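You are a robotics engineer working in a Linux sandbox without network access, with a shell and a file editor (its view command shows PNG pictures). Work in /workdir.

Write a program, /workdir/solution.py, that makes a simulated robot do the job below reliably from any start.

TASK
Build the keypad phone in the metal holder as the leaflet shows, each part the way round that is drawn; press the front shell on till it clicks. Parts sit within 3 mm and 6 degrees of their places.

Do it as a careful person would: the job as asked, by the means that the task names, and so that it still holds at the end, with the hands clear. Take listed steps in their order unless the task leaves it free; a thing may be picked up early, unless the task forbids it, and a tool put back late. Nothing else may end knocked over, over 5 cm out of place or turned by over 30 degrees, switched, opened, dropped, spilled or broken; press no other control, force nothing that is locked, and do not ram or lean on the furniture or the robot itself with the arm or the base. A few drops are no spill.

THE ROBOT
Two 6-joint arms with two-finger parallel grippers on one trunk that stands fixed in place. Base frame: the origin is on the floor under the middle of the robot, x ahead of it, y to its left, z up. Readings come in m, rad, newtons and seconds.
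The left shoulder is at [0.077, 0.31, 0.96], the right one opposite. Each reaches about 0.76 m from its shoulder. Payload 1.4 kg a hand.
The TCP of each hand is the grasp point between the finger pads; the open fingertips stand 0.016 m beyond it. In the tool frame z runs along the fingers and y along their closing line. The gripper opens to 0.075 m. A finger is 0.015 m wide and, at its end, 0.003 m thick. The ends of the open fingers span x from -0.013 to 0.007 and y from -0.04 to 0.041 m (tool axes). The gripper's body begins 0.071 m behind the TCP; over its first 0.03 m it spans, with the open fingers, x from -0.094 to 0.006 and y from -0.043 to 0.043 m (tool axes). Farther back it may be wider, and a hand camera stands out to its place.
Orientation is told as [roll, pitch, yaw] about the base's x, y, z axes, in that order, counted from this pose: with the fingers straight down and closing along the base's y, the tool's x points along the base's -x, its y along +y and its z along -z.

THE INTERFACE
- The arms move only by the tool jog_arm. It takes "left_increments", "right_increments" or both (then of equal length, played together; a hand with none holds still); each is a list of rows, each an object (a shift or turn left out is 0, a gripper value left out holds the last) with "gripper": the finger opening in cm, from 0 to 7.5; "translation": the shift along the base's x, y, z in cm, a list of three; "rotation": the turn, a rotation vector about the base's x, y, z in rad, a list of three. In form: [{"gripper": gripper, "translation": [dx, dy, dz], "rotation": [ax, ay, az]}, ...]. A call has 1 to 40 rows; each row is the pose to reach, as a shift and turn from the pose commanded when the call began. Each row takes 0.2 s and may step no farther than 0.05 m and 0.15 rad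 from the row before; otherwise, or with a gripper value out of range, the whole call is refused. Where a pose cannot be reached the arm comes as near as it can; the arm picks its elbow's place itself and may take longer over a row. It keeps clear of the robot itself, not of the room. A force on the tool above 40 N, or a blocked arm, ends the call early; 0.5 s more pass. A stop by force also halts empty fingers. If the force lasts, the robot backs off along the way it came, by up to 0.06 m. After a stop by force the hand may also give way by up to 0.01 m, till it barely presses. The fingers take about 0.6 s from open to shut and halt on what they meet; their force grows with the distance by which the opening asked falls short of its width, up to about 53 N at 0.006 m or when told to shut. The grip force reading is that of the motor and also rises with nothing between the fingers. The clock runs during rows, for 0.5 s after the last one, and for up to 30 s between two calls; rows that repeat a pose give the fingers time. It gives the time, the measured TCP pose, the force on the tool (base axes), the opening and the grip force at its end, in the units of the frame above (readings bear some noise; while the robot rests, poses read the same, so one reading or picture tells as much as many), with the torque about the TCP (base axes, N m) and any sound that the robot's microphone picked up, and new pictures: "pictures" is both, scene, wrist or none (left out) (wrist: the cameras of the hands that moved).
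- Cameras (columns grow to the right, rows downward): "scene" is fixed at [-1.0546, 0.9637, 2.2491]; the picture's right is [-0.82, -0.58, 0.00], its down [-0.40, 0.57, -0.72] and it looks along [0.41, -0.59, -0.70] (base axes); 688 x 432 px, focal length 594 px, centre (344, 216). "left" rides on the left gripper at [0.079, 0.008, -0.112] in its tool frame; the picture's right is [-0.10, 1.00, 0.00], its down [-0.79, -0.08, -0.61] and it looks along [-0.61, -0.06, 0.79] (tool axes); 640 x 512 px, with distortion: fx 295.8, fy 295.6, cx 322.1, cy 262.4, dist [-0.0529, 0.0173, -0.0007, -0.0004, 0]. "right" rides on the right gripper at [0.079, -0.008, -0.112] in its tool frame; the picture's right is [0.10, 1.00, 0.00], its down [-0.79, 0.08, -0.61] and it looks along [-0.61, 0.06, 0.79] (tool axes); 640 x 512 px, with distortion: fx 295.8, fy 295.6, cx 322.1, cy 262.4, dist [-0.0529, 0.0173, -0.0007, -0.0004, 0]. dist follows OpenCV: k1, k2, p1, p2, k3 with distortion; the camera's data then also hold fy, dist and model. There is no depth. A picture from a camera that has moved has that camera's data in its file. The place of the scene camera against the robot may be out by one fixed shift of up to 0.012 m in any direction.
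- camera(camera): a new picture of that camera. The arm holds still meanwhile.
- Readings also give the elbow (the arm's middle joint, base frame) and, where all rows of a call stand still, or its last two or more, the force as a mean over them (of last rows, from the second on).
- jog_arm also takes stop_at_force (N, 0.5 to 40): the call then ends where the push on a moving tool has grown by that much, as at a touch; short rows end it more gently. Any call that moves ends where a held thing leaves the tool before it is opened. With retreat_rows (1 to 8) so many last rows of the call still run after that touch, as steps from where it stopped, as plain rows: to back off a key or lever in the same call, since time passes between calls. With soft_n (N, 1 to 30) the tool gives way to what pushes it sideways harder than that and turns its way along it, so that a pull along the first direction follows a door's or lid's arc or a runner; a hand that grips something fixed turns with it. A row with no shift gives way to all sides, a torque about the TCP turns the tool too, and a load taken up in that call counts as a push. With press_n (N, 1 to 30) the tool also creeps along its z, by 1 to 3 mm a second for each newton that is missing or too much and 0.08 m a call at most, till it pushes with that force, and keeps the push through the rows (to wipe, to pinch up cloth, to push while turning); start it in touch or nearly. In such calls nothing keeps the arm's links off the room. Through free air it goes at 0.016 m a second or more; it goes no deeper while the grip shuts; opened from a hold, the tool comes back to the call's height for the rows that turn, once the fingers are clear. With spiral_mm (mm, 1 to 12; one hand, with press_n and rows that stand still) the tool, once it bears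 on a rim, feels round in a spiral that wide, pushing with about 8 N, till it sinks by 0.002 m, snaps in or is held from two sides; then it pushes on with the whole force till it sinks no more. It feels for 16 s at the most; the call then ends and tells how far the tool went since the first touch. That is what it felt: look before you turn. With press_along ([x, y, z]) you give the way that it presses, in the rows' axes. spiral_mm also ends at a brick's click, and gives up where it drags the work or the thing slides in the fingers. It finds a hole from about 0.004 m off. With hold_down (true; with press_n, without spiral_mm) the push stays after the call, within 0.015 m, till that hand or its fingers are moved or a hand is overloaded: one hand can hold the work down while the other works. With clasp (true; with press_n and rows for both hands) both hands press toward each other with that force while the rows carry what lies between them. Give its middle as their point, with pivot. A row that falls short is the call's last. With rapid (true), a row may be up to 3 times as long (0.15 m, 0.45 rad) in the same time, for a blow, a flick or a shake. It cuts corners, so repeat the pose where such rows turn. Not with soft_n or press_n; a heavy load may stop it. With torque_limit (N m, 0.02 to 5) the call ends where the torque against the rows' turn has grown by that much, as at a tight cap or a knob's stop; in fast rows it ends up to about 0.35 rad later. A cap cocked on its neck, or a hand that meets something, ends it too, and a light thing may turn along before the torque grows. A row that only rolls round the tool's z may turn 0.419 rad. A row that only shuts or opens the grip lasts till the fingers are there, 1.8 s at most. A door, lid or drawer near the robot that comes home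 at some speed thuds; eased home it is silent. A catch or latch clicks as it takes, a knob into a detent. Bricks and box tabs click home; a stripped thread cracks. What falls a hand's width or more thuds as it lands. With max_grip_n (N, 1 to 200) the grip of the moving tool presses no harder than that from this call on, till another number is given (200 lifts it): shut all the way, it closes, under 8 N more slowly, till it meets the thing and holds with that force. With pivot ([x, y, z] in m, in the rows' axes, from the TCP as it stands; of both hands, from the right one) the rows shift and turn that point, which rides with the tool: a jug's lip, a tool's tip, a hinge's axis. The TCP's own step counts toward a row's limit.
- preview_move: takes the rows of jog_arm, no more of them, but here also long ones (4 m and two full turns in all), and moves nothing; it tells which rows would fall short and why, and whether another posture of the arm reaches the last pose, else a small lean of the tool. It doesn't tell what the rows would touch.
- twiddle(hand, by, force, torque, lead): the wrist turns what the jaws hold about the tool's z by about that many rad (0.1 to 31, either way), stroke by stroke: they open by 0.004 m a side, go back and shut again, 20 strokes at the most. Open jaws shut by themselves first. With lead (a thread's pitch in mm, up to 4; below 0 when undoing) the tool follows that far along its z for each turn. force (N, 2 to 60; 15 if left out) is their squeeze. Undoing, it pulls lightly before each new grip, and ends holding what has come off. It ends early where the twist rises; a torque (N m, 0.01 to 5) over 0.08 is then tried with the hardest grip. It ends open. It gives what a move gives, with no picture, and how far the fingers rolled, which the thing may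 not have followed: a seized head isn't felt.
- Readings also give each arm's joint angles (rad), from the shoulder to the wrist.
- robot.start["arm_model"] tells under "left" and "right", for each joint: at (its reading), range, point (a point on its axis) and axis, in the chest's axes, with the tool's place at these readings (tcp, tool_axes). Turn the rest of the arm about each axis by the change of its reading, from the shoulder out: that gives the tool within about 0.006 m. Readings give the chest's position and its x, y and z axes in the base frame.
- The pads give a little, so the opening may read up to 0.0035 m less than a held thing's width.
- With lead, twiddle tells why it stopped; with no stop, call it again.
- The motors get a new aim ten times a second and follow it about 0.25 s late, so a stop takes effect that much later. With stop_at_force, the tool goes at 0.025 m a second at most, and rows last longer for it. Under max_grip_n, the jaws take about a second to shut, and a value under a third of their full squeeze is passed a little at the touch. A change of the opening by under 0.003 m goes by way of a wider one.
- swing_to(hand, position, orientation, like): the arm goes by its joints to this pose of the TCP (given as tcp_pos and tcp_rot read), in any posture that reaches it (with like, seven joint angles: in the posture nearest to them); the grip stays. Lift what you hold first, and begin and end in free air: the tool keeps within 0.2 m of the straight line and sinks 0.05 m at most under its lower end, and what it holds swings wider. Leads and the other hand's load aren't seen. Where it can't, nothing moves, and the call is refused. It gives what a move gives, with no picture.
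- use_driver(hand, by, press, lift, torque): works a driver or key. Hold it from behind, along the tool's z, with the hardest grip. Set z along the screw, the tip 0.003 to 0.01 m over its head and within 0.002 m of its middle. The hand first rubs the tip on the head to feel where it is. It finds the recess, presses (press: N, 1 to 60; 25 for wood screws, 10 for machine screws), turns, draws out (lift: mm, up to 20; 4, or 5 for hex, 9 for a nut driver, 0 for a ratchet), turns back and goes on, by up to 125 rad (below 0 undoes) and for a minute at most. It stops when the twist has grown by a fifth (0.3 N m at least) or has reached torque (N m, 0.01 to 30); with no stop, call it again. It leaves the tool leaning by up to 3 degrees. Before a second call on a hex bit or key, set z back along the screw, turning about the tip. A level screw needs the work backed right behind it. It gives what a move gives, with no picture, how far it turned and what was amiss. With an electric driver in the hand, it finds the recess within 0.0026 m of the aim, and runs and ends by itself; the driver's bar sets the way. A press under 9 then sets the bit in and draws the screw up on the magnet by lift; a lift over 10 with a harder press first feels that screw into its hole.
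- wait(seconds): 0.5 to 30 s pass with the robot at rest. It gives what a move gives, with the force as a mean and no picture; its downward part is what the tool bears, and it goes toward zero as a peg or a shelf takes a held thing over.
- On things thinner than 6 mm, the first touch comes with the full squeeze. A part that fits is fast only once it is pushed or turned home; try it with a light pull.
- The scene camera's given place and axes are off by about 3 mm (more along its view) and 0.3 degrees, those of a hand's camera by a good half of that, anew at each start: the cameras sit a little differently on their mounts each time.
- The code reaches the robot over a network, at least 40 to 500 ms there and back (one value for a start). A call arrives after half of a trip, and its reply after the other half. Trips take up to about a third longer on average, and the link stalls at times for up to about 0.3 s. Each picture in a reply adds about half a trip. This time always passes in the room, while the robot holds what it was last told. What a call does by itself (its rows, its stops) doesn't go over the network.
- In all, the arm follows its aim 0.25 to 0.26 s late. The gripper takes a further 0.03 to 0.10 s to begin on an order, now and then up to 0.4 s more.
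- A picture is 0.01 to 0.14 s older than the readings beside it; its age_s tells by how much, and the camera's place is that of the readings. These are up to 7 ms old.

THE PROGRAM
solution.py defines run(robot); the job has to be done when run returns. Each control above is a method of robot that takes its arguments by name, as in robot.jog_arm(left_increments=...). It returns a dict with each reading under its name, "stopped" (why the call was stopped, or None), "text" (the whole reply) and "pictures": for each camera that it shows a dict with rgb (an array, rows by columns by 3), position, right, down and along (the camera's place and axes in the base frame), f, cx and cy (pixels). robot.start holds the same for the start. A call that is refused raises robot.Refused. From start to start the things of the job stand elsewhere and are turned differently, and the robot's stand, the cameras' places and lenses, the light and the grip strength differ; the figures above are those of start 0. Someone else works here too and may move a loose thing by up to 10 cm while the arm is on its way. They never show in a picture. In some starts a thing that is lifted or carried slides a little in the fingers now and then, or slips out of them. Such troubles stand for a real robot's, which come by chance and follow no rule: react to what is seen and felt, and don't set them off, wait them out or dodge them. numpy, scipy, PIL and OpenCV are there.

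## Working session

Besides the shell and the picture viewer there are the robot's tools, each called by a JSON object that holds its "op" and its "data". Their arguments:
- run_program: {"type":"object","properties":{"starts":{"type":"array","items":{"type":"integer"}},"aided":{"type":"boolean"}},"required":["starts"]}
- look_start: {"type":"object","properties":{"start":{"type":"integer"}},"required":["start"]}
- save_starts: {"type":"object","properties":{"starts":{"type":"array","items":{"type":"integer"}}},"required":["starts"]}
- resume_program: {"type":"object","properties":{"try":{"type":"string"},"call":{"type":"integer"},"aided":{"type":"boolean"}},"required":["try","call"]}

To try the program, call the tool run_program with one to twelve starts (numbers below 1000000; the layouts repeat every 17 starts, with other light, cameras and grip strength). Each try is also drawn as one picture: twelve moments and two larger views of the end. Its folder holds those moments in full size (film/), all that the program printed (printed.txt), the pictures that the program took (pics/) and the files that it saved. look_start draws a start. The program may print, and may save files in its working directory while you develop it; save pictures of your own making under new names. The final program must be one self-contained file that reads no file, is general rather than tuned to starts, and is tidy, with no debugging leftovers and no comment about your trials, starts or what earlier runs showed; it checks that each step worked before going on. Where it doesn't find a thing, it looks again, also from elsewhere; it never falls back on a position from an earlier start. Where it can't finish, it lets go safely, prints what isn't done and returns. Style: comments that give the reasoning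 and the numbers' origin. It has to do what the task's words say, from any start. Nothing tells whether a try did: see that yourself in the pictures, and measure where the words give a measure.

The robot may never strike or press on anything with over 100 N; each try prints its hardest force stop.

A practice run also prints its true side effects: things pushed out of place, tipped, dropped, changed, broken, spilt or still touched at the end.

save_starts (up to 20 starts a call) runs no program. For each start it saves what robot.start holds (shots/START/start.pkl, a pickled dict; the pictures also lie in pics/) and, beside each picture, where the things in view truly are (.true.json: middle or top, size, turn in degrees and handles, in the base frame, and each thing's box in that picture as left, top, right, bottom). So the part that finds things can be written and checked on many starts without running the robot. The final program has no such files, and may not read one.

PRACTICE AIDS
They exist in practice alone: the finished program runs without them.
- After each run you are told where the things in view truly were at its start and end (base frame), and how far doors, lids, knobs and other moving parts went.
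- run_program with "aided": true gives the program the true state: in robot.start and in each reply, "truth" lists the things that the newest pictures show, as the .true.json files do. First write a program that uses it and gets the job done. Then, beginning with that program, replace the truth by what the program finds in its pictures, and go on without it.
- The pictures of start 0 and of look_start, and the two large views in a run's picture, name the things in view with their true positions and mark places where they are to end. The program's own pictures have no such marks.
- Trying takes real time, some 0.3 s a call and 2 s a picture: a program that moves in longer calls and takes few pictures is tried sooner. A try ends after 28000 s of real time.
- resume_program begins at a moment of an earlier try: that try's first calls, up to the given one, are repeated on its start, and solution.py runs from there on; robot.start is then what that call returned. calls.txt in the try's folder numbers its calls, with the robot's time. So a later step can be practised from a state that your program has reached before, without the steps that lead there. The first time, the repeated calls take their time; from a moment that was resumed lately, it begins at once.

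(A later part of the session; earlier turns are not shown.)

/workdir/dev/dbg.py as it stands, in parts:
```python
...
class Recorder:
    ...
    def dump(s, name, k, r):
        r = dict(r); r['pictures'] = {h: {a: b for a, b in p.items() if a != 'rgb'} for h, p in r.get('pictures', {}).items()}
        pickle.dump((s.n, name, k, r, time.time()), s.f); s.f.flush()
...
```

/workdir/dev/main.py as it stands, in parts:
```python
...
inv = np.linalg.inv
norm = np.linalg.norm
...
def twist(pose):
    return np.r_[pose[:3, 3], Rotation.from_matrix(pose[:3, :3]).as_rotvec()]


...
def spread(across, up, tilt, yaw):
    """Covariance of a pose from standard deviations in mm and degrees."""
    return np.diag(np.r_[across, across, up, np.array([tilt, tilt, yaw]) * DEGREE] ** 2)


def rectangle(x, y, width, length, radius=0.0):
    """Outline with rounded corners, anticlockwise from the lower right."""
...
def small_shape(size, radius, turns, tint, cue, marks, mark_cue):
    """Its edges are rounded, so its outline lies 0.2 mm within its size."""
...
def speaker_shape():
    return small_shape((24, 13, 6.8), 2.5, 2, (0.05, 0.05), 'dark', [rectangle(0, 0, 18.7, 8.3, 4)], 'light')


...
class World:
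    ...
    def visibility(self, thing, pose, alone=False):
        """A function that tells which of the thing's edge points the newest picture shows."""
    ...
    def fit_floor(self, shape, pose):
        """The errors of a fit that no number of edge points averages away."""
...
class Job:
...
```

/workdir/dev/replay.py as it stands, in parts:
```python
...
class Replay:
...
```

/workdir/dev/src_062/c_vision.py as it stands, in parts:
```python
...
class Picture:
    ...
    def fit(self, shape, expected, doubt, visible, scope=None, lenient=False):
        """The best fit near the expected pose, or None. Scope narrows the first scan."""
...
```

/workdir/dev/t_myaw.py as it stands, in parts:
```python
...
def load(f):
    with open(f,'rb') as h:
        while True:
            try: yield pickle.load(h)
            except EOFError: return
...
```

```bash
cd /workdir; sed -n '199,262p' runs/068_start153/notes.txt | cut -c1-230; cat dev/pics.py; sed -n 163,184p src/b_shapes.py
```

```text
[173 516s r] found loudspeaker [495.34 -23.44 754.56] 89.6 2.2 {'outline': np.float64(0.896551724137931), 'mark': np.float64(1.0)} | holder:0.96/0 front :0.67/1 rear s:0.95/1 main b:0.96/0 left m:0.98/1 right :1.00/0 keypad:0.79/0
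[175 525s r] go [ 0.19 -2.46 -1.55] | holder:0.97/1 front :0.79/1 rear s:0.91/3 main b:0.94/1 left m:1.00/0 right :1.00/0 batter:0.95/5 loudsp:0.93/2 torch:0.87/0 motor:0.90/1 rear c:0.91/1
[175 525s r] stand battery [-0.45 11.72 -0.35] | holder:0.97/1 front :0.79/1 rear s:0.91/3 main b:0.94/1 left m:1.00/0 right :1.00/0 batter:0.95/5 loudsp:0.93/2 torch:0.87/0 motor:0.90/1 rear c:0.91/1
[175 525s r] CLOSER [492.86 -24.41 758.43] 0.09761079868538862 | holder:0.97/1 front :0.79/1 rear s:0.91/3 main b:0.94/1 left m:1.00/0 right :1.00/0 batter:0.95/5 loudsp:0.93/2 torch:0.87/0 motor:0.90/1 rear c:0.91/1
[178 525s r] PLAN loudspeaker right lean 20 tip 2.9 width 24.0 gaps (4.5, 4.5) to rear shell 180 yaw 0 cost 1.4 | holder:0.97/1 front :0.79/1 rear s:0.91/3 main b:0.94/1 left m:1.00/0 right :1.00/0 batter:0.95/5 loudsp:0.93/2 torc
[179 533s r] go [1.05 0.16 3.82] | holder:0.98/1 front :0.83/1 rear s:0.95/1 main b:0.89/1 left m:1.00/0 right :1.00/0 batter:0.95/2 keypad:0.66/0 loudsp:0.93/0 torch:0.81/0 motor:0.95/3 rear c:0.82/0 earpie:0.90/0
[179 533s r] stand battery [-0.35 11.42 -0.  ] | holder:0.98/1 front :0.83/1 rear s:0.95/1 main b:0.89/1 left m:1.00/0 right :1.00/0 batter:0.95/2 keypad:0.66/0 loudsp:0.93/0 torch:0.81/0 motor:0.95/3 rear c:0.82/0 earpie:0.90/0
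[180 537s r] go [-0.6   0.64 -2.85] | holder:0.98/1 front :0.67/1 rear s:0.85/1 main b:0.58/1 left m:1.00/0 right :1.00/0 batter:0.88/2 keypad:0.51/1 motor:0.80/2 rear c:0.81/1
Trying again: the right arm cannot reach.
[184 539s r] PLAN loudspeaker right lean 35 tip 2.9 width 24.0 gaps (4.5, 4.5) to rear shell 180 yaw -1 cost 15.0 | holder:0.99/2 front :0.72/1 rear s:0.90/1 main b:0.77/1 left m:1.00/0 right :1.00/0 batter:0.98/2 keypad:0.65/0 to
[185 548s r] go [-0.85 -1.44 -2.49] | holder:0.99/0 front :0.91/1 rear s:0.93/4 main b:0.94/1 left m:1.00/0 right :1.00/0 batter:0.95/3 keypad:0.73/1 torch:0.80/0 motor:0.93/1 rear c:0.86/1
[185 548s r] stand battery [0.07 8.72 4.25] | holder:0.99/0 front :0.91/1 rear s:0.93/4 main b:0.94/1 left m:1.00/0 right :1.00/0 batter:0.95/3 keypad:0.73/1 loudsp:0.80/3 torch:0.80/0 motor:0.93/1 rear c:0.86/1
[186 552s r] go [0.84 0.32 2.85] | holder:0.93/2 front :0.65/0 rear s:0.82/1 left m:1.00/0 right :1.00/0 batter:0.85/3 torch:0.65/1 motor:0.66/1 rear c:0.86/1
Trying again: the loudspeaker is not where it was.
[190 560s r] go [-0.76 -0.18 -1.  ] | holder:0.95/0 front :0.66/1 rear s:0.94/1 main b:0.96/0 left m:1.00/1 right :1.00/0 keypad:0.79/0 torch:0.73/0 earpie:1.00/1
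[190 560s r] found loudspeaker [493.75 -23.18 754.31] 89.2 1.9 {'outline': np.float64(0.896551724137931), 'mark': np.float64(1.0)} | holder:0.95/0 front :0.66/1 rear s:0.94/1 main b:0.96/0 left m:1.00/1 right :1.00/0 keypad:0.79/0
[192 568s r] go [-1.16  0.   -0.51] | holder:0.97/1 front :0.79/1 rear s:0.93/2 main b:0.93/1 left m:1.00/0 right :1.00/0 batter:0.89/5 loudsp:0.92/2 torch:0.78/1 motor:0.90/1 rear c:0.86/2
[192 568s r] stand battery [-0.29 11.34  0.12] | holder:0.97/1 front :0.79/1 rear s:0.93/2 main b:0.93/1 left m:1.00/0 right :1.00/0 batter:0.89/5 loudsp:0.92/2 torch:0.78/1 motor:0.90/1 rear c:0.86/2
[192 568s r] CLOSER [490.97 -24.26 758.46] 0.1275556707531921 | holder:0.97/1 front :0.79/1 rear s:0.93/2 main b:0.93/1 left m:1.00/0 right :1.00/0 batter:0.89/5 loudsp:0.92/2 torch:0.78/1 motor:0.90/1 rear c:0.86/2
[195 568s r] PLAN loudspeaker right lean 20 tip 3.6 width 24.0 gaps (4.5, 4.5) to rear shell 180 yaw -1 cost 1.9 | holder:0.97/1 front :0.79/1 rear s:0.93/2 main b:0.93/1 left m:1.00/0 right :1.00/0 batter:0.89/5 loudsp:0.92/2 tor
[196 577s r] go [ 0.15 -0.35 -2.56] | holder:0.98/0 front :0.87/0 rear s:0.93/1 main b:0.84/1 left m:1.00/0 right :0.97/0 batter:0.95/2 keypad:0.62/0 loudsp:0.85/0 torch:0.83/1 motor:0.93/1 rear c:0.84/1 earpie:0.96/0
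[196 577s r] stand battery [-0.31 11.37  0.  ] | holder:0.98/0 front :0.87/0 rear s:0.93/1 main b:0.84/1 left m:1.00/0 right :0.97/0 batter:0.95/2 keypad:0.62/0 loudsp:0.85/0 torch:0.83/1 motor:0.93/1 rear c:0.84/1 earpie:0.96/0
[197 581s r] go [0.51 1.13 2.6 ] | holder:0.98/1 front :0.64/0 rear s:0.91/0 main b:0.64/1 left m:1.00/0 right :1.00/0 batter:0.95/2 keypad:0.55/1 loudsp:0.63/0 torch:0.58/0 motor:0.84/1 rear c:0.74/1
[198 584s r] go [-0.2   0.12  1.53] | holder:0.98/1 front :0.63/1 rear s:0.88/0 main b:0.56/1 left m:1.00/0 right :1.00/0 batter:0.93/2 keypad:0.49/0 motor:0.70/1 rear c:0.89/1
Trying again: the loudspeaker is not where it was.
[202 592s r] go [0.16 0.2  1.7 ] | holder:0.96/0 front :0.67/0 rear s:0.93/1 main b:0.94/0 left m:1.00/1 right :1.00/0 keypad:0.79/0 torch:0.74/1 earpie:1.00/0
[202 592s r] found loudspeaker [493.8  -22.95 754.02] 89.9 1.9 {'outline': np.float64(0.8735632183908046), 'mark': np.float64(1.0)} | holder:0.96/0 front :0.67/0 rear s:0.93/1 main b:0.94/0 left m:1.00/1 right :1.00/0 keypad:0.79/
[204 600s r] go [-0.96 -2.59 -4.98] | holder:0.98/1 front :0.77/1 rear s:0.89/2 main b:0.90/1 left m:1.00/0 right :1.00/0 batter:0.97/4 loudsp:0.93/2 torch:0.81/0 motor:0.93/1 rear c:0.88/1
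[204 600s r] stand battery [-0.45 11.68 -0.46] | holder:0.98/1 front :0.77/1 rear s:0.89/2 main b:0.90/1 left m:1.00/0 right :1.00/0 batter:0.97/4 loudsp:0.93/2 torch:0.81/0 motor:0.93/1 rear c:0.88/1
[204 600s r] CLOSER [491.03 -24.12 758.47] 0.1329857920693601 | holder:0.98/1 front :0.77/1 rear s:0.89/2 main b:0.90/1 left m:1.00/0 right :1.00/0 batter:0.97/4 loudsp:0.93/2 torch:0.81/0 motor:0.93/1 rear c:0.88/1
[207 600s r] PLAN loudspeaker right lean 20 tip 2.9 width 24.0 gaps (4.5, 4.5) to rear shell 180 yaw 0 cost 2.1 | holder:0.98/1 front :0.77/1 rear s:0.89/2 main b:0.90/1 left m:1.00/0 right :1.00/0 batter:0.97/4 loudsp:0.93/2 torc
[208 608s r] go [1.83 0.26 5.21] | holder:0.98/2 front :0.84/0 rear s:0.93/1 main b:0.92/1 left m:1.00/0 right :1.00/0 batter:0.97/2 keypad:0.69/0 loudsp:0.88/1 torch:0.85/0 motor:1.00/2 rear c:0.84/0 earpie:0.96/0
[208 608s r] stand battery [-0.31 11.33 -0.  ] | holder:0.98/2 front :0.84/0 rear s:0.93/1 main b:0.92/1 left m:1.00/0 right :1.00/0 batter:0.97/2 keypad:0.69/0 loudsp:0.88/1 torch:0.85/0 motor:1.00/2 rear c:0.84/0 earpie:0.96/0
[209 612s r] go [-0.82  0.33 -0.63] | holder:0.99/0 front :0.65/0 rear s:0.88/0 main b:0.63/0 left m:1.00/0 right :1.00/0 batter:0.95/2 keypad:0.53/0 torch:0.60/5 motor:0.86/1 rear c:0.70/2
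[209 612s r] found loudspeaker [ 522.85 -130.94  745.74] 100.7 13.9 {'outline': np.float64(0.6091954022988506), 'mark': np.float64(0.9117647058823529)} | holder:0.99/0 front :0.65/0 rear s:0.88/0 main b:0.63/0 left m:1.00/0 right 
Trying again: the loudspeaker is not where it was.
[212 624s r] go [-1.18  0.43 -1.31] | holder:0.96/1 front :0.79/1 rear s:0.96/1 main b:0.97/2 left m:1.00/0 right :0.96/1 keypad:0.81/0 torch:0.85/1 earpie:0.90/1
[212 624s r] found loudspeaker [492.13 -21.66 755.64] 90.1 2.2 {'outline': np.float64(0.9080459770114943), 'mark': np.float64(1.0)} | holder:0.96/1 front :0.79/1 rear s:0.96/1 main b:0.97/2 left m:1.00/0 right :0.96/1 keypad:0.81/
Trying again: the loudspeaker is not where it was.
[216 626s r] PLAN loudspeaker right lean 20 tip 3.6 width 24.0 gaps (4.5, 4.5) to rear shell 180 yaw 0 cost 2.6 | holder:0.96/0 front :0.86/2 rear s:0.95/4 main b:0.97/1 left m:1.00/0 right :0.96/1 batter:0.95/2 keypad:0.81/4 loud
[217 634s r] go [-0.08 -0.58  1.47] | holder:0.98/1 front :0.83/1 rear s:0.95/0 main b:0.89/1 left m:1.00/0 right :0.97/0 batter:0.95/2 keypad:0.64/0 loudsp:0.93/1 torch:0.81/0 motor:0.98/2 rear c:0.85/0 earpie:0.92/0
[217 634s r] stand battery [-0.36 11.18 -0.05] | holder:0.98/1 front :0.83/1 rear s:0.95/0 main b:0.89/1 left m:1.00/0 right :0.97/0 batter:0.95/2 keypad:0.64/0 loudsp:0.93/1 torch:0.81/0 motor:0.98/2 rear c:0.85/0 earpie:0.92/0
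[218 638s r] go [1.53 0.15 0.55] | holder:0.98/1 front :0.64/0 rear s:0.88/0 main b:0.64/1 left m:1.00/0 right :1.00/0 batter:0.93/1 keypad:0.56/0 loudsp:0.62/1 torch:0.65/5 motor:0.80/1 rear c:0.83/1
[219 642s r] go [ 0.61  0.08 -0.15] | holder:0.98/1 front :0.65/2 rear s:0.87/1 main b:0.58/0 left m:1.00/0 right :1.00/0 batter:0.93/1 keypad:0.52/1 loudsp:0.61/1 motor:0.68/1 rear c:0.77/1
[219 642s r] hover [0.61 0.08 6.03] | holder:0.98/1 front :0.65/2 rear s:0.87/1 main b:0.58/0 left m:1.00/0 right :1.00/0 batter:0.93/1 keypad:0.52/1 loudsp:0.61/1 motor:0.68/1 rear c:0.77/1
[220 645s r] go [-0.18  0.1  -0.08] | holder:0.97/1 front :0.65/0 rear s:0.81/0 main b:0.51/0 left m:1.00/0 right :1.00/0 batter:0.94/1 keypad:0.47/0 loudsp:0.66/2 torch:0.73/0 motor:0.66/2 rear c:0.80/1
[220 645s r] down [0.33 0.13 0.1 ] | holder:0.97/1 front :0.65/0 rear s:0.81/0 main b:0.51/0 left m:1.00/0 right :1.00/0 batter:0.94/1 keypad:0.47/0 loudsp:0.66/2 torch:0.73/0 motor:0.66/2 rear c:0.80/1
[222 648s r] crept [0.3  0.09 0.13] | holder:0.97/1 front :0.65/0 rear s:0.81/0 main b:0.51/0 left m:1.00/0 right :1.00/0 batter:0.94/1 keypad:0.47/0 loudsp:0.66/2 torch:0.73/0 motor:0.66/2 rear c:0.80/1
[222 648s r] shut 23.2 24.0 11.1 | holder:0.97/1 front :0.65/0 rear s:0.81/0 main b:0.51/0 left m:1.00/0 right :1.00/0 batter:0.94/1 keypad:0.47/0 loudsp:0.66/2 torch:0.73/0 motor:0.66/2 rear c:0.80/1
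[223 650s r] lifted 23.2 [ 0.07 -0.    0.32  0.   -0.   -0.  ] [ 0.07 -0.19  0.19  0.   -0.    0.  ] | holder:0.99/1 front :0.69/0 rear s:0.86/1 main b:0.69/0 left m:1.00/0 right :1.00/0 batter:0.96/1 keypad:0.56/0 loudsp:0.51/0 t
[224 653s r] go [0.18 0.17 0.73] | holder:0.99/1 front :0.70/0 rear s:0.89/0 main b:0.55/0 left m:1.00/0 right :1.00/0 batter:0.98/1 keypad:0.53/0 loudsp:0.59/0 torch:0.60/1 motor:0.82/2 rear c:0.71/1 earpie:0.97/0
[224 653s r] at [ 0.31 -0.16 15.75] 0.35 [0.16 0.4  0.34] [0.4, 0.0, 0.4] | holder:0.99/1 front :0.70/0 rear s:0.89/0 main b:0.55/0 left m:1.00/0 right :1.00/0 batter:0.98/1 keypad:0.53/0 loudsp:0.59/0 torch:0.60/1 motor:0.82/2 re
[225 657s r] go [-0.58 -0.55 -0.25] | holder:0.99/0 front :0.69/1 rear s:0.85/0 main b:0.50/1 left m:1.00/0 right :1.00/0 batter:1.00/1 loudsp:0.56/0 torch:0.74/2 motor:0.66/1 rear c:0.77/1 earpie:0.89/0
[225 657s r] at [-0.51  0.63  2.76] 0.83 [0.14 0.39 0.33] [-1.2, -0.3, -0.3] | holder:0.99/0 front :0.69/1 rear s:0.85/0 main b:0.50/1 left m:1.00/0 right :1.00/0 batter:1.00/1 loudsp:0.56/0 torch:0.74/2 motor:0.66/1 rear c:0.77/1
[226 660s r] TOUCH [-0.03 -0.05 -0.04 -0.02] [-1.2, -1.2, 2.2] | holder:0.99/1 front :0.67/2 rear s:0.84/0 main b:0.50/1 left m:1.00/0 right :0.95/0 batter:0.98/3 loudsp:0.62/0 torch:0.69/1 motor:0.66/1 rear c:0.81/1 earpie:0.93/1
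[226 660s r] at [-0.13  0.1   0.  ] 0.18 [0.12 0.22 0.14] [-1.2, -1.2, 2.2] | holder:0.99/1 front :0.67/2 rear s:0.84/0 main b:0.50/1 left m:1.00/0 right :0.95/0 batter:0.98/3 loudsp:0.62/0 torch:0.69/1 motor:0.66/1 rear c:0.81/1 
[226 660s r] tips 3.22 3.6 | holder:0.99/1 front :0.67/2 rear s:0.84/0 main b:0.50/1 left m:1.00/0 right :0.95/0 batter:0.98/3 loudsp:0.62/0 torch:0.69/1 motor:0.66/1 rear c:0.81/1 earpie:0.93/1
[227 664s r] go [-0.58 -0.08 -1.3 ] | holder:0.97/0 front :0.64/1 rear s:0.84/1 main b:0.58/1 left m:1.00/0 right :0.94/0 batter:0.90/7 keypad:0.53/1 loudsp:0.62/2 torch:0.65/0 motor:0.82/1
[227 664s r] at [-0.14  0.48  8.2 ] 0.51 [0.11 0.23 0.2 ] [0.4, -0.3, 0.7] | holder:0.97/0 front :0.64/1 rear s:0.84/1 main b:0.58/1 left m:1.00/0 right :0.94/0 batter:0.90/7 keypad:0.53/1 loudsp:0.62/2 torch:0.65/0 motor:0.82/1
[228 668s r] go [1.68 0.22 2.28] | holder:0.99/2 front :0.65/0 rear s:0.80/1 main b:0.58/1 left m:1.00/0 right :0.94/0 batter:0.95/7 keypad:0.59/1 loudsp:0.62/1 torch:0.63/0 motor:0.66/1
[228 668s r] at [ 0.22 -1.76  6.79] 1.8 [0.11 0.23 0.19] [-0.2, 0.1, 2.0] | holder:0.99/2 front :0.65/0 rear s:0.80/1 main b:0.58/1 left m:1.00/0 right :0.94/0 batter:0.95/7 keypad:0.59/1 loudsp:0.62/1 torch:0.63/0 motor:0.66/1
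[229 672s r] go [-0.04 -0.23  1.21] | holder:0.96/1 front :0.64/0 rear s:0.82/1 main b:0.59/1 left m:1.00/0 right :1.00/0 batter:0.91/4 keypad:0.54/1 loudsp:0.58/1 torch:0.58/0 motor:0.70/1
[229 672s r] at [-0.17  0.03  5.71] 0.18 [0.1  0.23 0.19] [-0.2, -0.8, 1.3] | holder:0.96/1 front :0.64/0 rear s:0.82/1 main b:0.59/1 left m:1.00/0 right :1.00/0 batter:0.91/4 keypad:0.54/1 loudsp:0.58/1 torch:0.58/0 motor:0.70/1
[230 674s r] sunk | holder:0.96/1 front :0.64/0 rear s:0.82/1 main b:0.59/1 left m:1.00/0 right :1.00/0 batter:0.91/4 keypad:0.54/1 loudsp:0.58/1 torch:0.58/0 motor:0.70/1
"""pics.py RUN n1,n2 [x0,y0,x1,y1 scale cols]"""
from replay import *
r=Replay(sys.argv[1]); ims=[]; box=list(map(int,sys.argv[3].split(','))) if len(sys.argv)>3 else [0,0,640,512]; k=float(sys.argv[4]) if len(sys.argv)>4 else 1
for n in map(int,sys.argv[2].split(',')):
    for h in('left','right','scene'):
        if (n,h) in r.files:
            im=cv2.imread(r.files[n,h])[box[1]:box[3],box[0]:box[2],::-1]; im=cv2.resize(im,None,fx=k,fy=k,interpolation=cv2.INTER_CUBIC); cv2.putText(im,str(n),(5,20),0,.7,(255,255,255),2); ims.append(im)
save('/tmp/a.png',tile(ims,int(sys.argv[5]) if len(sys.argv)>5 else 3))
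    for column, row in itertools.product((-1, 0, 1), range(4)):
        shape.ring(rectangle(10.93 * column, 7.52 * row - 18, 9.95, 6.4), 7.2, 'light', TOP, 'keys')
    shape.ring(rectangle(-10.55, 14.25, 10.85, 12.7), 7.2, 'green', MARK, 'green key')
    shape.ring(rectangle(10.55, 14.25, 10.85, 12.7), 7.2, 'red', MARK, 'red key')
    shape.screens = [prism(rectangle(0, -0.45, 31.8, 41.5), 4.2, 7.2)]
    shape.solids += shape.screens
    return shape.finish()


def small_shape(size, radius, turns, tint, cue, marks, mark_cue):
    """Its edges are rounded, so its outline lies 0.2 mm within its size."""
    shape = Shape(*size, turns=turns, pitch=1.2, tint=tint)
    outline = rectangle(0, 0, size[0] - 0.4, size[1] - 0.4, radius)
    shape.ring(outline, size[2] - 0.2, cue, MARK, 'outline')     # it shows against a wall too
    shape.ring(outline, 0.2, cue, FOOT, 'outline')
    shape.solids = [prism(outline, 0.2, size[2] - 0.2)]
    for outline in marks:
        shape.ring(outline, size[2] + 0.1, mark_cue, MARK, 'mark')
    return shape.finish()


def speaker_shape():
```

```bash
cd /workdir; sed -n 1,175p src/c_vision.py; sed -n 23,98p src/b_shapes.py
```

```text
# --------------------------------------------------------------------------
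# Pictures: finding shapes and fitting them.
# --------------------------------------------------------------------------

WORK_AREA = (170, 720, -340, 380)    # x and y between which things are sought: the bench within reach


def sample(image, pixels):
    grid = pixels.reshape(len(pixels), -1, 2).astype(np.float32)
    values = cv2.remap(image, grid[..., 0], grid[..., 1], cv2.INTER_LINEAR,
                       borderMode=cv2.BORDER_REPLICATE)
    return values.reshape(*pixels.shape[:-1], -1)


def contrast(change, shape, which, lenient):
    """How well changes of log colour, inward across edges, agree with their cues.

    In the fingers' shadow a light thing may be darker than its ground, so
    with lenient any change counts at an outline, though for less.
    """
    agreement = (change * shape.cues[which][:, None]).sum(2)
    if not (lenient or shape.is_small):
        return agreement
    return np.maximum(agreement, 0.35 * norm(change, axis=2) * (shape.group[which] == 0)[:, None])


class Fit:
    """A shape's pose in the camera's axes, and what the edges say about it."""

    def __init__(self, pose, shape, shown, found, weights, pull, cost):
        self.pose = pose
        self.shown, self.found = shown, found    # indices of edge points
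        self.weights, self.pull = weights, pull  # normal equations of a twist from the pose
        self.cost = cost                         # squared sigmas from the expected pose
        self.share = len(found) / len(shown)
        totals = np.bincount(shape.group[shown], minlength=len(shape.groups))
        hits = np.bincount(shape.group[found], minlength=len(shape.groups))
        self.shares = {name: hit / total for name, hit, total in zip(shape.groups, hits, totals)
                       if total >= 4}
        self.merit = len(found) - 0.5 * len(shown) - 0.25 * cost


class Picture:
    def __init__(self, data):
        self.rgb = data['rgb'].astype(np.float32)
        self.log = np.log(self.rgb + 20)         # the 20 keeps noise in the dark small
        self.focal = np.array([data['f'], data.get('fy', data['f'])])
        self.centre = np.array([data['cx'], data['cy']])
        self.distortion = data.get('dist', np.zeros(5))
        self.limit = np.array(self.rgb.shape[1::-1])
        self.slopes = {}

    def project(self, points):
        k1, k2, p1, p2, k3 = self.distortion
        depth = np.maximum(points[..., 2], 1.0)
        x, y = np.clip(points[..., 0] / depth, -2, 2), np.clip(points[..., 1] / depth, -2, 2)
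        r = x * x + y * y
        return self.centre + self.focal * np.stack(
            [x * k + 2 * p1 * x * y + p2 * (r + 2 * x * x),
             y * k + 2 * p2 * x * y + p1 * (r + 2 * y * y)], -1)

    def covers(self, points):
        pixels = self.project(points)
        return ((pixels > 6) & (pixels < self.limit - 7)).all(-1) & (points[..., 2] > 30)

    def edges(self, shape, pose, which):
        """Pixels of edge points, their outward normals, and pixels moved per twist."""
        points = shape.points[which]
        pixels = self.project(mapped(pose, points))
        rate = np.stack([self.project(mapped(pose, points + 0.01 * axis)) - pixels
                         for axis in np.eye(3)], -1) / 0.01
        normals = (rate @ shape.tangents[which][..., None])[:, ::-1, 0] * [1, -1]
        normals /= norm(normals, axis=1, keepdims=True)
        outward = (rate @ shape.outward[which][..., None])[..., 0]
        normals *= np.where((normals * outward).sum(1, keepdims=True) < 0, -1, 1)
        return pixels, normals, np.concatenate([rate, np.cross(points[:, None], rate)], -1)

    def match(self, shape, pose, which, reach, lenient):
        """Seeks each edge along its normal, up to reach pixels away."""
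        pixels, normals, _ = self.edges(shape, pose, which)
        offsets = np.arange(-reach - 2.5, reach + 2.6, 0.5)
        line = pixels[:, None] + offsets[:, None] * normals[:, None]
        beside = normals[:, None, ::-1] * [1, -1]
        profile = sum(sample(self.rgb, line + k * beside) for k in (-1, 0, 1)) / 3
        logs = np.log(profile + 20)
        drop, offsets = contrast(logs[:, 3:-7] - logs[:, 7:-3], shape, which, lenient), offsets[5:-5]
        nearness = np.exp(-0.5 * (offsets / (0.9 * reach)) ** 2)
        best = (np.minimum(drop, 0.5 + 0.2 * drop) * nearness).argmax(1)
        rows = np.arange(len(best))
        strength = drop[rows, best]
        # The cue picks the edge; its exact place is the steepest change of the
        # plain colours, since logarithms would pull it to the darker side.
        window = profile[rows[:, None], best[:, None] + np.arange(11)]
        difference = window[:, 1:3].mean(1) - window[:, 8:10].mean(1)
        level = (window * difference[:, None]).sum(2)
        slope = level[:, :-2] - level[:, 2:]
        peak = slope[:, 2:7].argmax(1) + 2
        a, b, c = (slope[rows, peak + k] for k in (-1, 0, 1))
        fraction = np.clip(0.5 * (a - c) / np.minimum(a - 2 * b + c, -1e-6), -1, 1)
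        targets = pixels + normals * (offsets[best] + 0.5 * (peak - 4 + fraction))[:, None]
        good = (strength > 0.07) & (b >= a) & (b >= c)      # grain gives about 0.02
        return which[good], targets[good], np.minimum(1, strength[good] / 0.25)

    def slope(self, blur):
        if blur not in self.slopes:
            smooth = cv2.GaussianBlur(self.log, (0, 0), blur)
            self.slopes[blur] = [cv2.Sobel(smooth, cv2.CV_32F, *order) * blur / 8
                                 for order in ((1, 0), (0, 1))]
        return self.slopes[blur]

    def scan(self, shape, pose, which, doubt, lenient):
        """Tries a grid of poses within three sigmas; gives the best few and the grid's step."""
        which = which[::max(1, len(which) // 70)]
        pixels, normals, rate = self.edges(shape, pose, which)
        root = np.linalg.cholesky(doubt)
        effect = (normals[:, None] @ rate)[:, 0] @ root / math.sqrt(len(which))
        _, sizes, axes = np.linalg.svd(effect, full_matrices=False)
        step = 1.0
        while np.prod(2 * np.floor(3 * sizes / step) + 1) > 6000:
            step *= 1.15
        steps = [np.arange(-n, n + 1) for n in np.floor(3 * sizes / step)]
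        grid = np.stack(np.meshgrid(*steps), -1).reshape(-1, len(sizes))
        sigmas = grid * step / np.maximum(sizes, 1e-9)
        near = norm(sigmas, axis=1) < 4
        grid, sigmas = grid[near], sigmas[near]
        twists = sigmas @ axes @ root.T
        moved = pixels[:, None] + (rate @ twists.T).transpose(0, 2, 1)
        slopes = self.slope(1 if step < 2.2 else 2 if step < 4.5 else 4)
        change = -sum(sample(slopes[k], moved) * normals[:, k, None, None] for k in (0, 1))
        score = np.tanh(contrast(change, shape, which, lenient) / 0.05).mean(0) - 0.004 * (sigmas ** 2).sum(1)
        poses = []
        while len(poses) < 3 and score.max() > -1:
            best = score.argmax()
            poses.append(pose @ motion(twists[best]))
            score[norm(grid - grid[best], axis=1) < 2.5] = -2
        return poses, step

    def refine(self, shape, pose, expected, doubt, visible, reach, lenient):
        """Robust least squares on the edges, held by the expected pose."""
        stiffness = inv(doubt)
        for reach in [r for r in (9, 6, 4, 3) if r <= reach] + [2, 1.5]:
            shown = visible(pose)
            if len(shown) < 8:
                return None
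            which, targets, strength = self.match(shape, pose, shown, reach, lenient)
            if len(which) < 6:
                return None
            for last in (False, False, True):
                pixels, normals, rate = self.edges(shape, pose, which)
                errors = ((targets - pixels) * normals).sum(1)
                # Blur and shading make a group of edges look too wide or too
                # narrow as a whole, by some 0.25 px: one more unknown each.
                rows = np.c_[(normals[:, None] @ rate)[:, 0],
                             shape.group[which][:, None] == np.arange(len(shape.groups))]
                trust = strength / (1 + (errors / max(0.45, reach / 3.5)) ** 2) ** 1.5 / 0.4 ** 2
                matrix, vector = rows.T @ (rows * trust[:, None]), rows.T @ (trust * errors)
                coupling = matrix[:6, 6:] @ inv(matrix[6:, 6:] + np.eye(len(shape.groups)) / 0.25 ** 2)
                weights = matrix[:6, :6] - coupling @ matrix[6:, :6]
                pull = vector[:6] - coupling @ vector[6:]
                away = twist(inv(expected) @ pose)
                if not last:
                    pose = pose @ motion(np.linalg.solve(weights + stiffness, pull - stiffness @ away))
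        found = which[np.abs(errors) < 0.75]
        return Fit(pose, shape, shown, found, weights, pull, away @ stiffness @ away)

    def fit(self, shape, expected, doubt, visible, scope=None, lenient=False):
        """The best fit near the expected pose, or None. Scope narrows the first scan."""
        shown = visible(expected)
        if len(shown) < 8:
            return None
        starts, step = self.scan(shape, expected, shown, doubt if scope is None else scope, lenient)
        best = None
        for start in starts:
            fit = self.refine(shape, start, expected, doubt, visible, 1.5 * step + 1.5, lenient)
class Shape:
    """Points along a thing's edges, and the solids that it fills."""

    def __init__(self, width, length, height, turns=1, pitch=2.0, tint=None):
        self.size = np.array([width, length, height])
        self.is_small = tint is not None
        self.tint = tint         # of a small part's top around its mark: log(R / G) and log(G / B)
        self.turns = turns       # how many ways round it looks the same
        self.pitch = pitch
        self.rows, self.groups, self.solids, self.screens = [], [], [], []

    def line(self, start, end, outward, cue, kind, group):
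        start, way = np.array(start, float), np.subtract(end, start)
        length = norm(way)
        if group not in self.groups:
            self.groups.append(group)
        count = max(1, round((length - 1) / self.pitch))
        inset = min(0.7, length / 2)         # corners are blurred
        for along in inset + (length - 2 * inset) * (np.arange(count) + 0.5) / count:
            self.rows.append(np.r_[start + way * along / length, way / length, outward,
                                   CUES[cue], kind, self.groups.index(group)])

    def ring(self, outline, z, cue, kind, group, hole=False, skip=None):
        for k, (a, b) in enumerate(zip(outline, np.roll(outline, -1, 0))):
            if k != skip:
                outward = np.array([b[1] - a[1], a[0] - b[0], 0]) / norm(b - a)
                self.line((*a, z), (*b, z), -outward if hole else outward, cue, kind, group)

    def block(self, outline, bottom, top, cue, foot=True):
        self.ring(outline, top, cue, TOP, 'outline')
        if foot:
            self.ring(outline, bottom, cue, FOOT, 'outline')
        self.solids.append(prism(outline, bottom, top))

    def finish(self):
        rows = np.array(self.rows)
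        self.points, self.tangents, self.outward, self.cues = np.split(rows[:, :12], 4, axis=1)
        self.kind, self.group = rows[:, 12:].T.astype(int)
        self.corners = np.c_[rectangle(0, 0, *self.size[:2]), np.zeros(4)]
        return self

    def facing(self, eye):
        """Which edge points the thing itself lets an eye see."""
        rays = eye - self.points
        front = (rays * self.outward).sum(1) > 0
        shown = (self.kind == MARK) | (front == (self.kind == FOOT))
        steep = rays[:, 2] > 0.2 * norm(rays, axis=1)
        return shown & steep & ~hidden(self.screens, eye, self.points, -0.25)


QUADRANTS = list(itertools.product((-1, 1), repeat=2))


def holder_shape():
    shape = Shape(86, 158, 4)        # its origin lies in the top of the plate
    shape.block(rectangle(0, 0, 85.9, 158.1, 5), -10, 0, 'metal', foot=False)
    shape.ring(rectangle(0, -73.15, 52, 6), 0, 'yellow', MARK, 'strip')
    for sx, sy in QUADRANTS:
        shape.ring(circle(sx * 37.05, sy * 73.1, 3.5, 12), 0.3, 'dark', MARK, 'screws')
        shape.solids.append(prism(rectangle(sx * 28, sy * 56, 3, 14), 0, 4))
        shape.solids.append(prism(rectangle(sx * 18, sy * 63, 19, 3), 0, 4))
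    return shape.finish()


def mat_shape(length, stands):
    """A mat with its stands (x, y, width, length); its y points away from the robot."""
    shape = Shape(170, length, 4, turns=2, pitch=6.0)
    for s in (-1, 1):
        x, y = s * 85, s * length / 2
        shape.line((x, 6 - length / 2, 3.75), (x, length / 2 - 6, 3.75), (s, 0, 0), 'mat', TOP, 'sides')
        shape.line((-79, y, 3.75), (79, y, 3.75), (0, s, 0), 'mat', TOP, 'ends')
    shape.solids = [prism(rectangle(0, 0, 170, length), 0, 3.75)]
    shape.solids += [prism(rectangle(*stand), 3.75, STAND - TABLE) for stand in stands]
    return shape.finish()
```

```bash
cd /workdir; sed -n 175,182p src/c_vision.py; nproc; ls runs/*/col.pkl | wc -l; cat > dev/t_glare.py <<'EOF'
from replay import *; import dbg; from dbg import *
from multiprocessing import Pool
cv2.setNumThreads(1)
A=speaker_shape(); B=small_shape((24, 13, 6.8), 2.5, 2, (0.05, 0.05), 'dark', [rectangle(0, 0, 18.7, 8.3, 4)], 'dark')
class R:
    class Refused(Exception): pass
def one(d):
    try: r=Replay(d.split('/')[-1])
    except Exception: return []
    C=[]
    with open(d+'/col.pkl','rb') as f:
        while True:
            try: C.append(pickle.load(f))
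            except Exception: break
    rb=R(); rb.start=pickle.load(open('/workdir/shots/0/start.pkl','rb')); job=Job(rb); w=job.world; T={t.name:t for t in w.things}; out=[]
    for c in C:
        if 'loudspeaker' not in c['things'] or (c['n'],c['side']) not in r.files: continue
        pose,held,inst,share=c['things']['loudspeaker']; e=inv(c['cam'])@pose
        if norm(e[:3,3])>185 or inst: continue
        arm=w.arms[c['side']=='right']; w.arm=arm; arm.opening=c['opening']; arm.mount.value=c['mount']; arm.camera=lambda c=c:(c['cam'],None)
        for t in w.things:
            t.known=t.name in c['things']
            if t.known: t.estimate.value=c['things'][t.name][0]
        w.picture=Picture(dict(c['data'],rgb=cv2.imread(r.files[c['n'],c['side']])[:,:,::-1]))
        doubt=spread(.3,.3,1,.5) if held else spread(.8,.8,1,1); doubt=doubt+w.fit_floor(A,e)
        vis=w.visibility(T['loudspeaker'],e); res=[]
        for S in (A,B):
            f=w.picture.fit(S,e,doubt,vis,lenient=held)
            res+= [f.share,f.merit,f.shares.get('mark',0),norm(twist(inv(e)@f.pose)[:3])] if f else [0,-99,0,9]
        out.append((d.split('/')[-1],c['n'],held,share,*res))
    return out
if __name__=='__main__':
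    D=sorted(f[:-8] for f in glob.glob('/workdir/runs/*/col.pkl'))[-60:]
    with Pool(4) as p: O=sum(p.map(one,D,1),[])
    pickle.dump(O,open('/tmp/glare.pkl','wb'))
    M=np.array([o[2:] for o in O],float); win=M[:,7]>M[:,3]
    print(len(M),'pictures; glare look wins in',win.sum())
    for o,b in zip(O,win):
        if b: print(o[:3],np.round(o[3:],2))
    print('others: A share',np.percentile(M[~win,2],[1,5,25,50]),'margin',np.percentile((M[:,3]-M[:,7])[~win],[1,5,25,50]))
EOF
cd dev; time python t_glare.py | tail -120
```

```text
            fit = self.refine(shape, start, expected, doubt, visible, 1.5 * step + 1.5, lenient)
            if fit and (best is None or fit.merit > best.merit):
                best = fit
            if best and best.share > 0.8:
                break
        return best

    def proposals(self, shape, camera, height, blocked):
2
100
1410 pictures; glare look wins in 27
('039_start103', 155, True) [0.63 0.57 5.41 0.26 3.01 0.57 6.15 0.09 2.72]
('039_start103', 156, True) [ 0.59  0.68 16.27  0.18  2.38  0.73 21.33  0.35  1.25]
('045_start213', 155, True) [0.58 0.59 8.35 0.09 1.87 0.6  9.35 0.15 1.93]
('045_start213', 156, True) [ 0.46  0.51 -0.38  0.03  4.31  0.59  7.45  0.18  4.07]
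('045_start213', 158, True) [  0.39   0.39 -10.44   0.45   2.73   0.59   3.08   0.52  14.05]
('045_start213', 165, True) [ 0.43  0.43 -8.14  0.48  8.8   0.44 -6.07  0.26  0.16]
('045_start213', 168, False) [  0.     0.36 -15.78   0.79   2.74   0.43  -9.31   0.06   6.32]
('068_start153', 163, True) [ 0.61  0.6   9.31  0.    1.96  0.95 42.43  1.    0.16]
('068_start153', 164, True) [ 0.57  0.57  6.95  0.    0.07  0.91 38.44  0.94  0.74]
('068_start153', 165, True) [ 0.64  0.65 14.43  0.    0.41  0.99 46.42  1.    1.08]
('068_start153', 168, False) [ 0.62  0.62 13.44  0.    1.19  0.9  46.5   0.88  0.23]
('068_start153', 180, False) [ 0.    0.57  8.32  0.    1.2   0.75 28.42  0.47  0.73]
('068_start153', 186, False) [ 0.    0.49 -2.31  0.03  1.54  0.77 31.44  0.94  1.12]
('068_start153', 197, False) [ 0.63  0.57  8.33  0.    1.8   0.69 21.42  0.24  1.64]
('068_start153', 198, False) [ 0.    0.54  4.34  0.    0.96  0.8  34.46  0.62  0.17]
('068_start153', 209, False) [ 0.    0.55  5.39  0.    1.24  0.73 26.43  0.53  0.31]
('068_start153', 212, False) [  0.     0.3  -16.48   0.38   1.82   0.5   -2.6    0.3    2.78]
('068_start153', 219, False) [ 0.61  0.57  8.34  0.    1.19  0.86 41.39  0.79  0.45]
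('068_start153', 220, False) [ 0.66  0.66 18.28  0.    0.46  0.93 49.24  0.91  0.51]
('068_start153', 223, True) [ 0.51  0.51  0.39  0.    0.43  0.85 33.45  0.97  1.2 ]
('068_start153', 224, True) [ 0.59  0.59  8.49  0.    0.27  0.91 38.94  0.88  1.27]
('068_start153', 225, True) [ 0.56  0.56  5.48  0.    0.46  0.88 35.4   0.79  1.58]
('068_start153', 226, True) [ 0.62  0.62 11.49  0.    0.16  0.91 38.47  0.79  0.7 ]
('068_start153', 227, True) [ 0.62  0.62 11.37  0.    0.24  0.97 43.29  1.    1.72]
('068_start153', 228, True) [ 0.62  0.62 11.41  0.    0.15  0.98 44.32  1.    1.67]
('068_start153', 229, True) [ 0.58  0.58  7.38  0.    0.2   0.91 38.88  1.    1.4 ]
('068_start153', 230, True) [ 0.47  0.47 -2.03  0.    0.13  0.91 28.83  0.94  2.29]
others: A share [0.   0.   0.   0.78] margin [ 0.    0.    0.   22.03]
real	0m34.287s
user	1m3.987s
sys	0m2.268s
```

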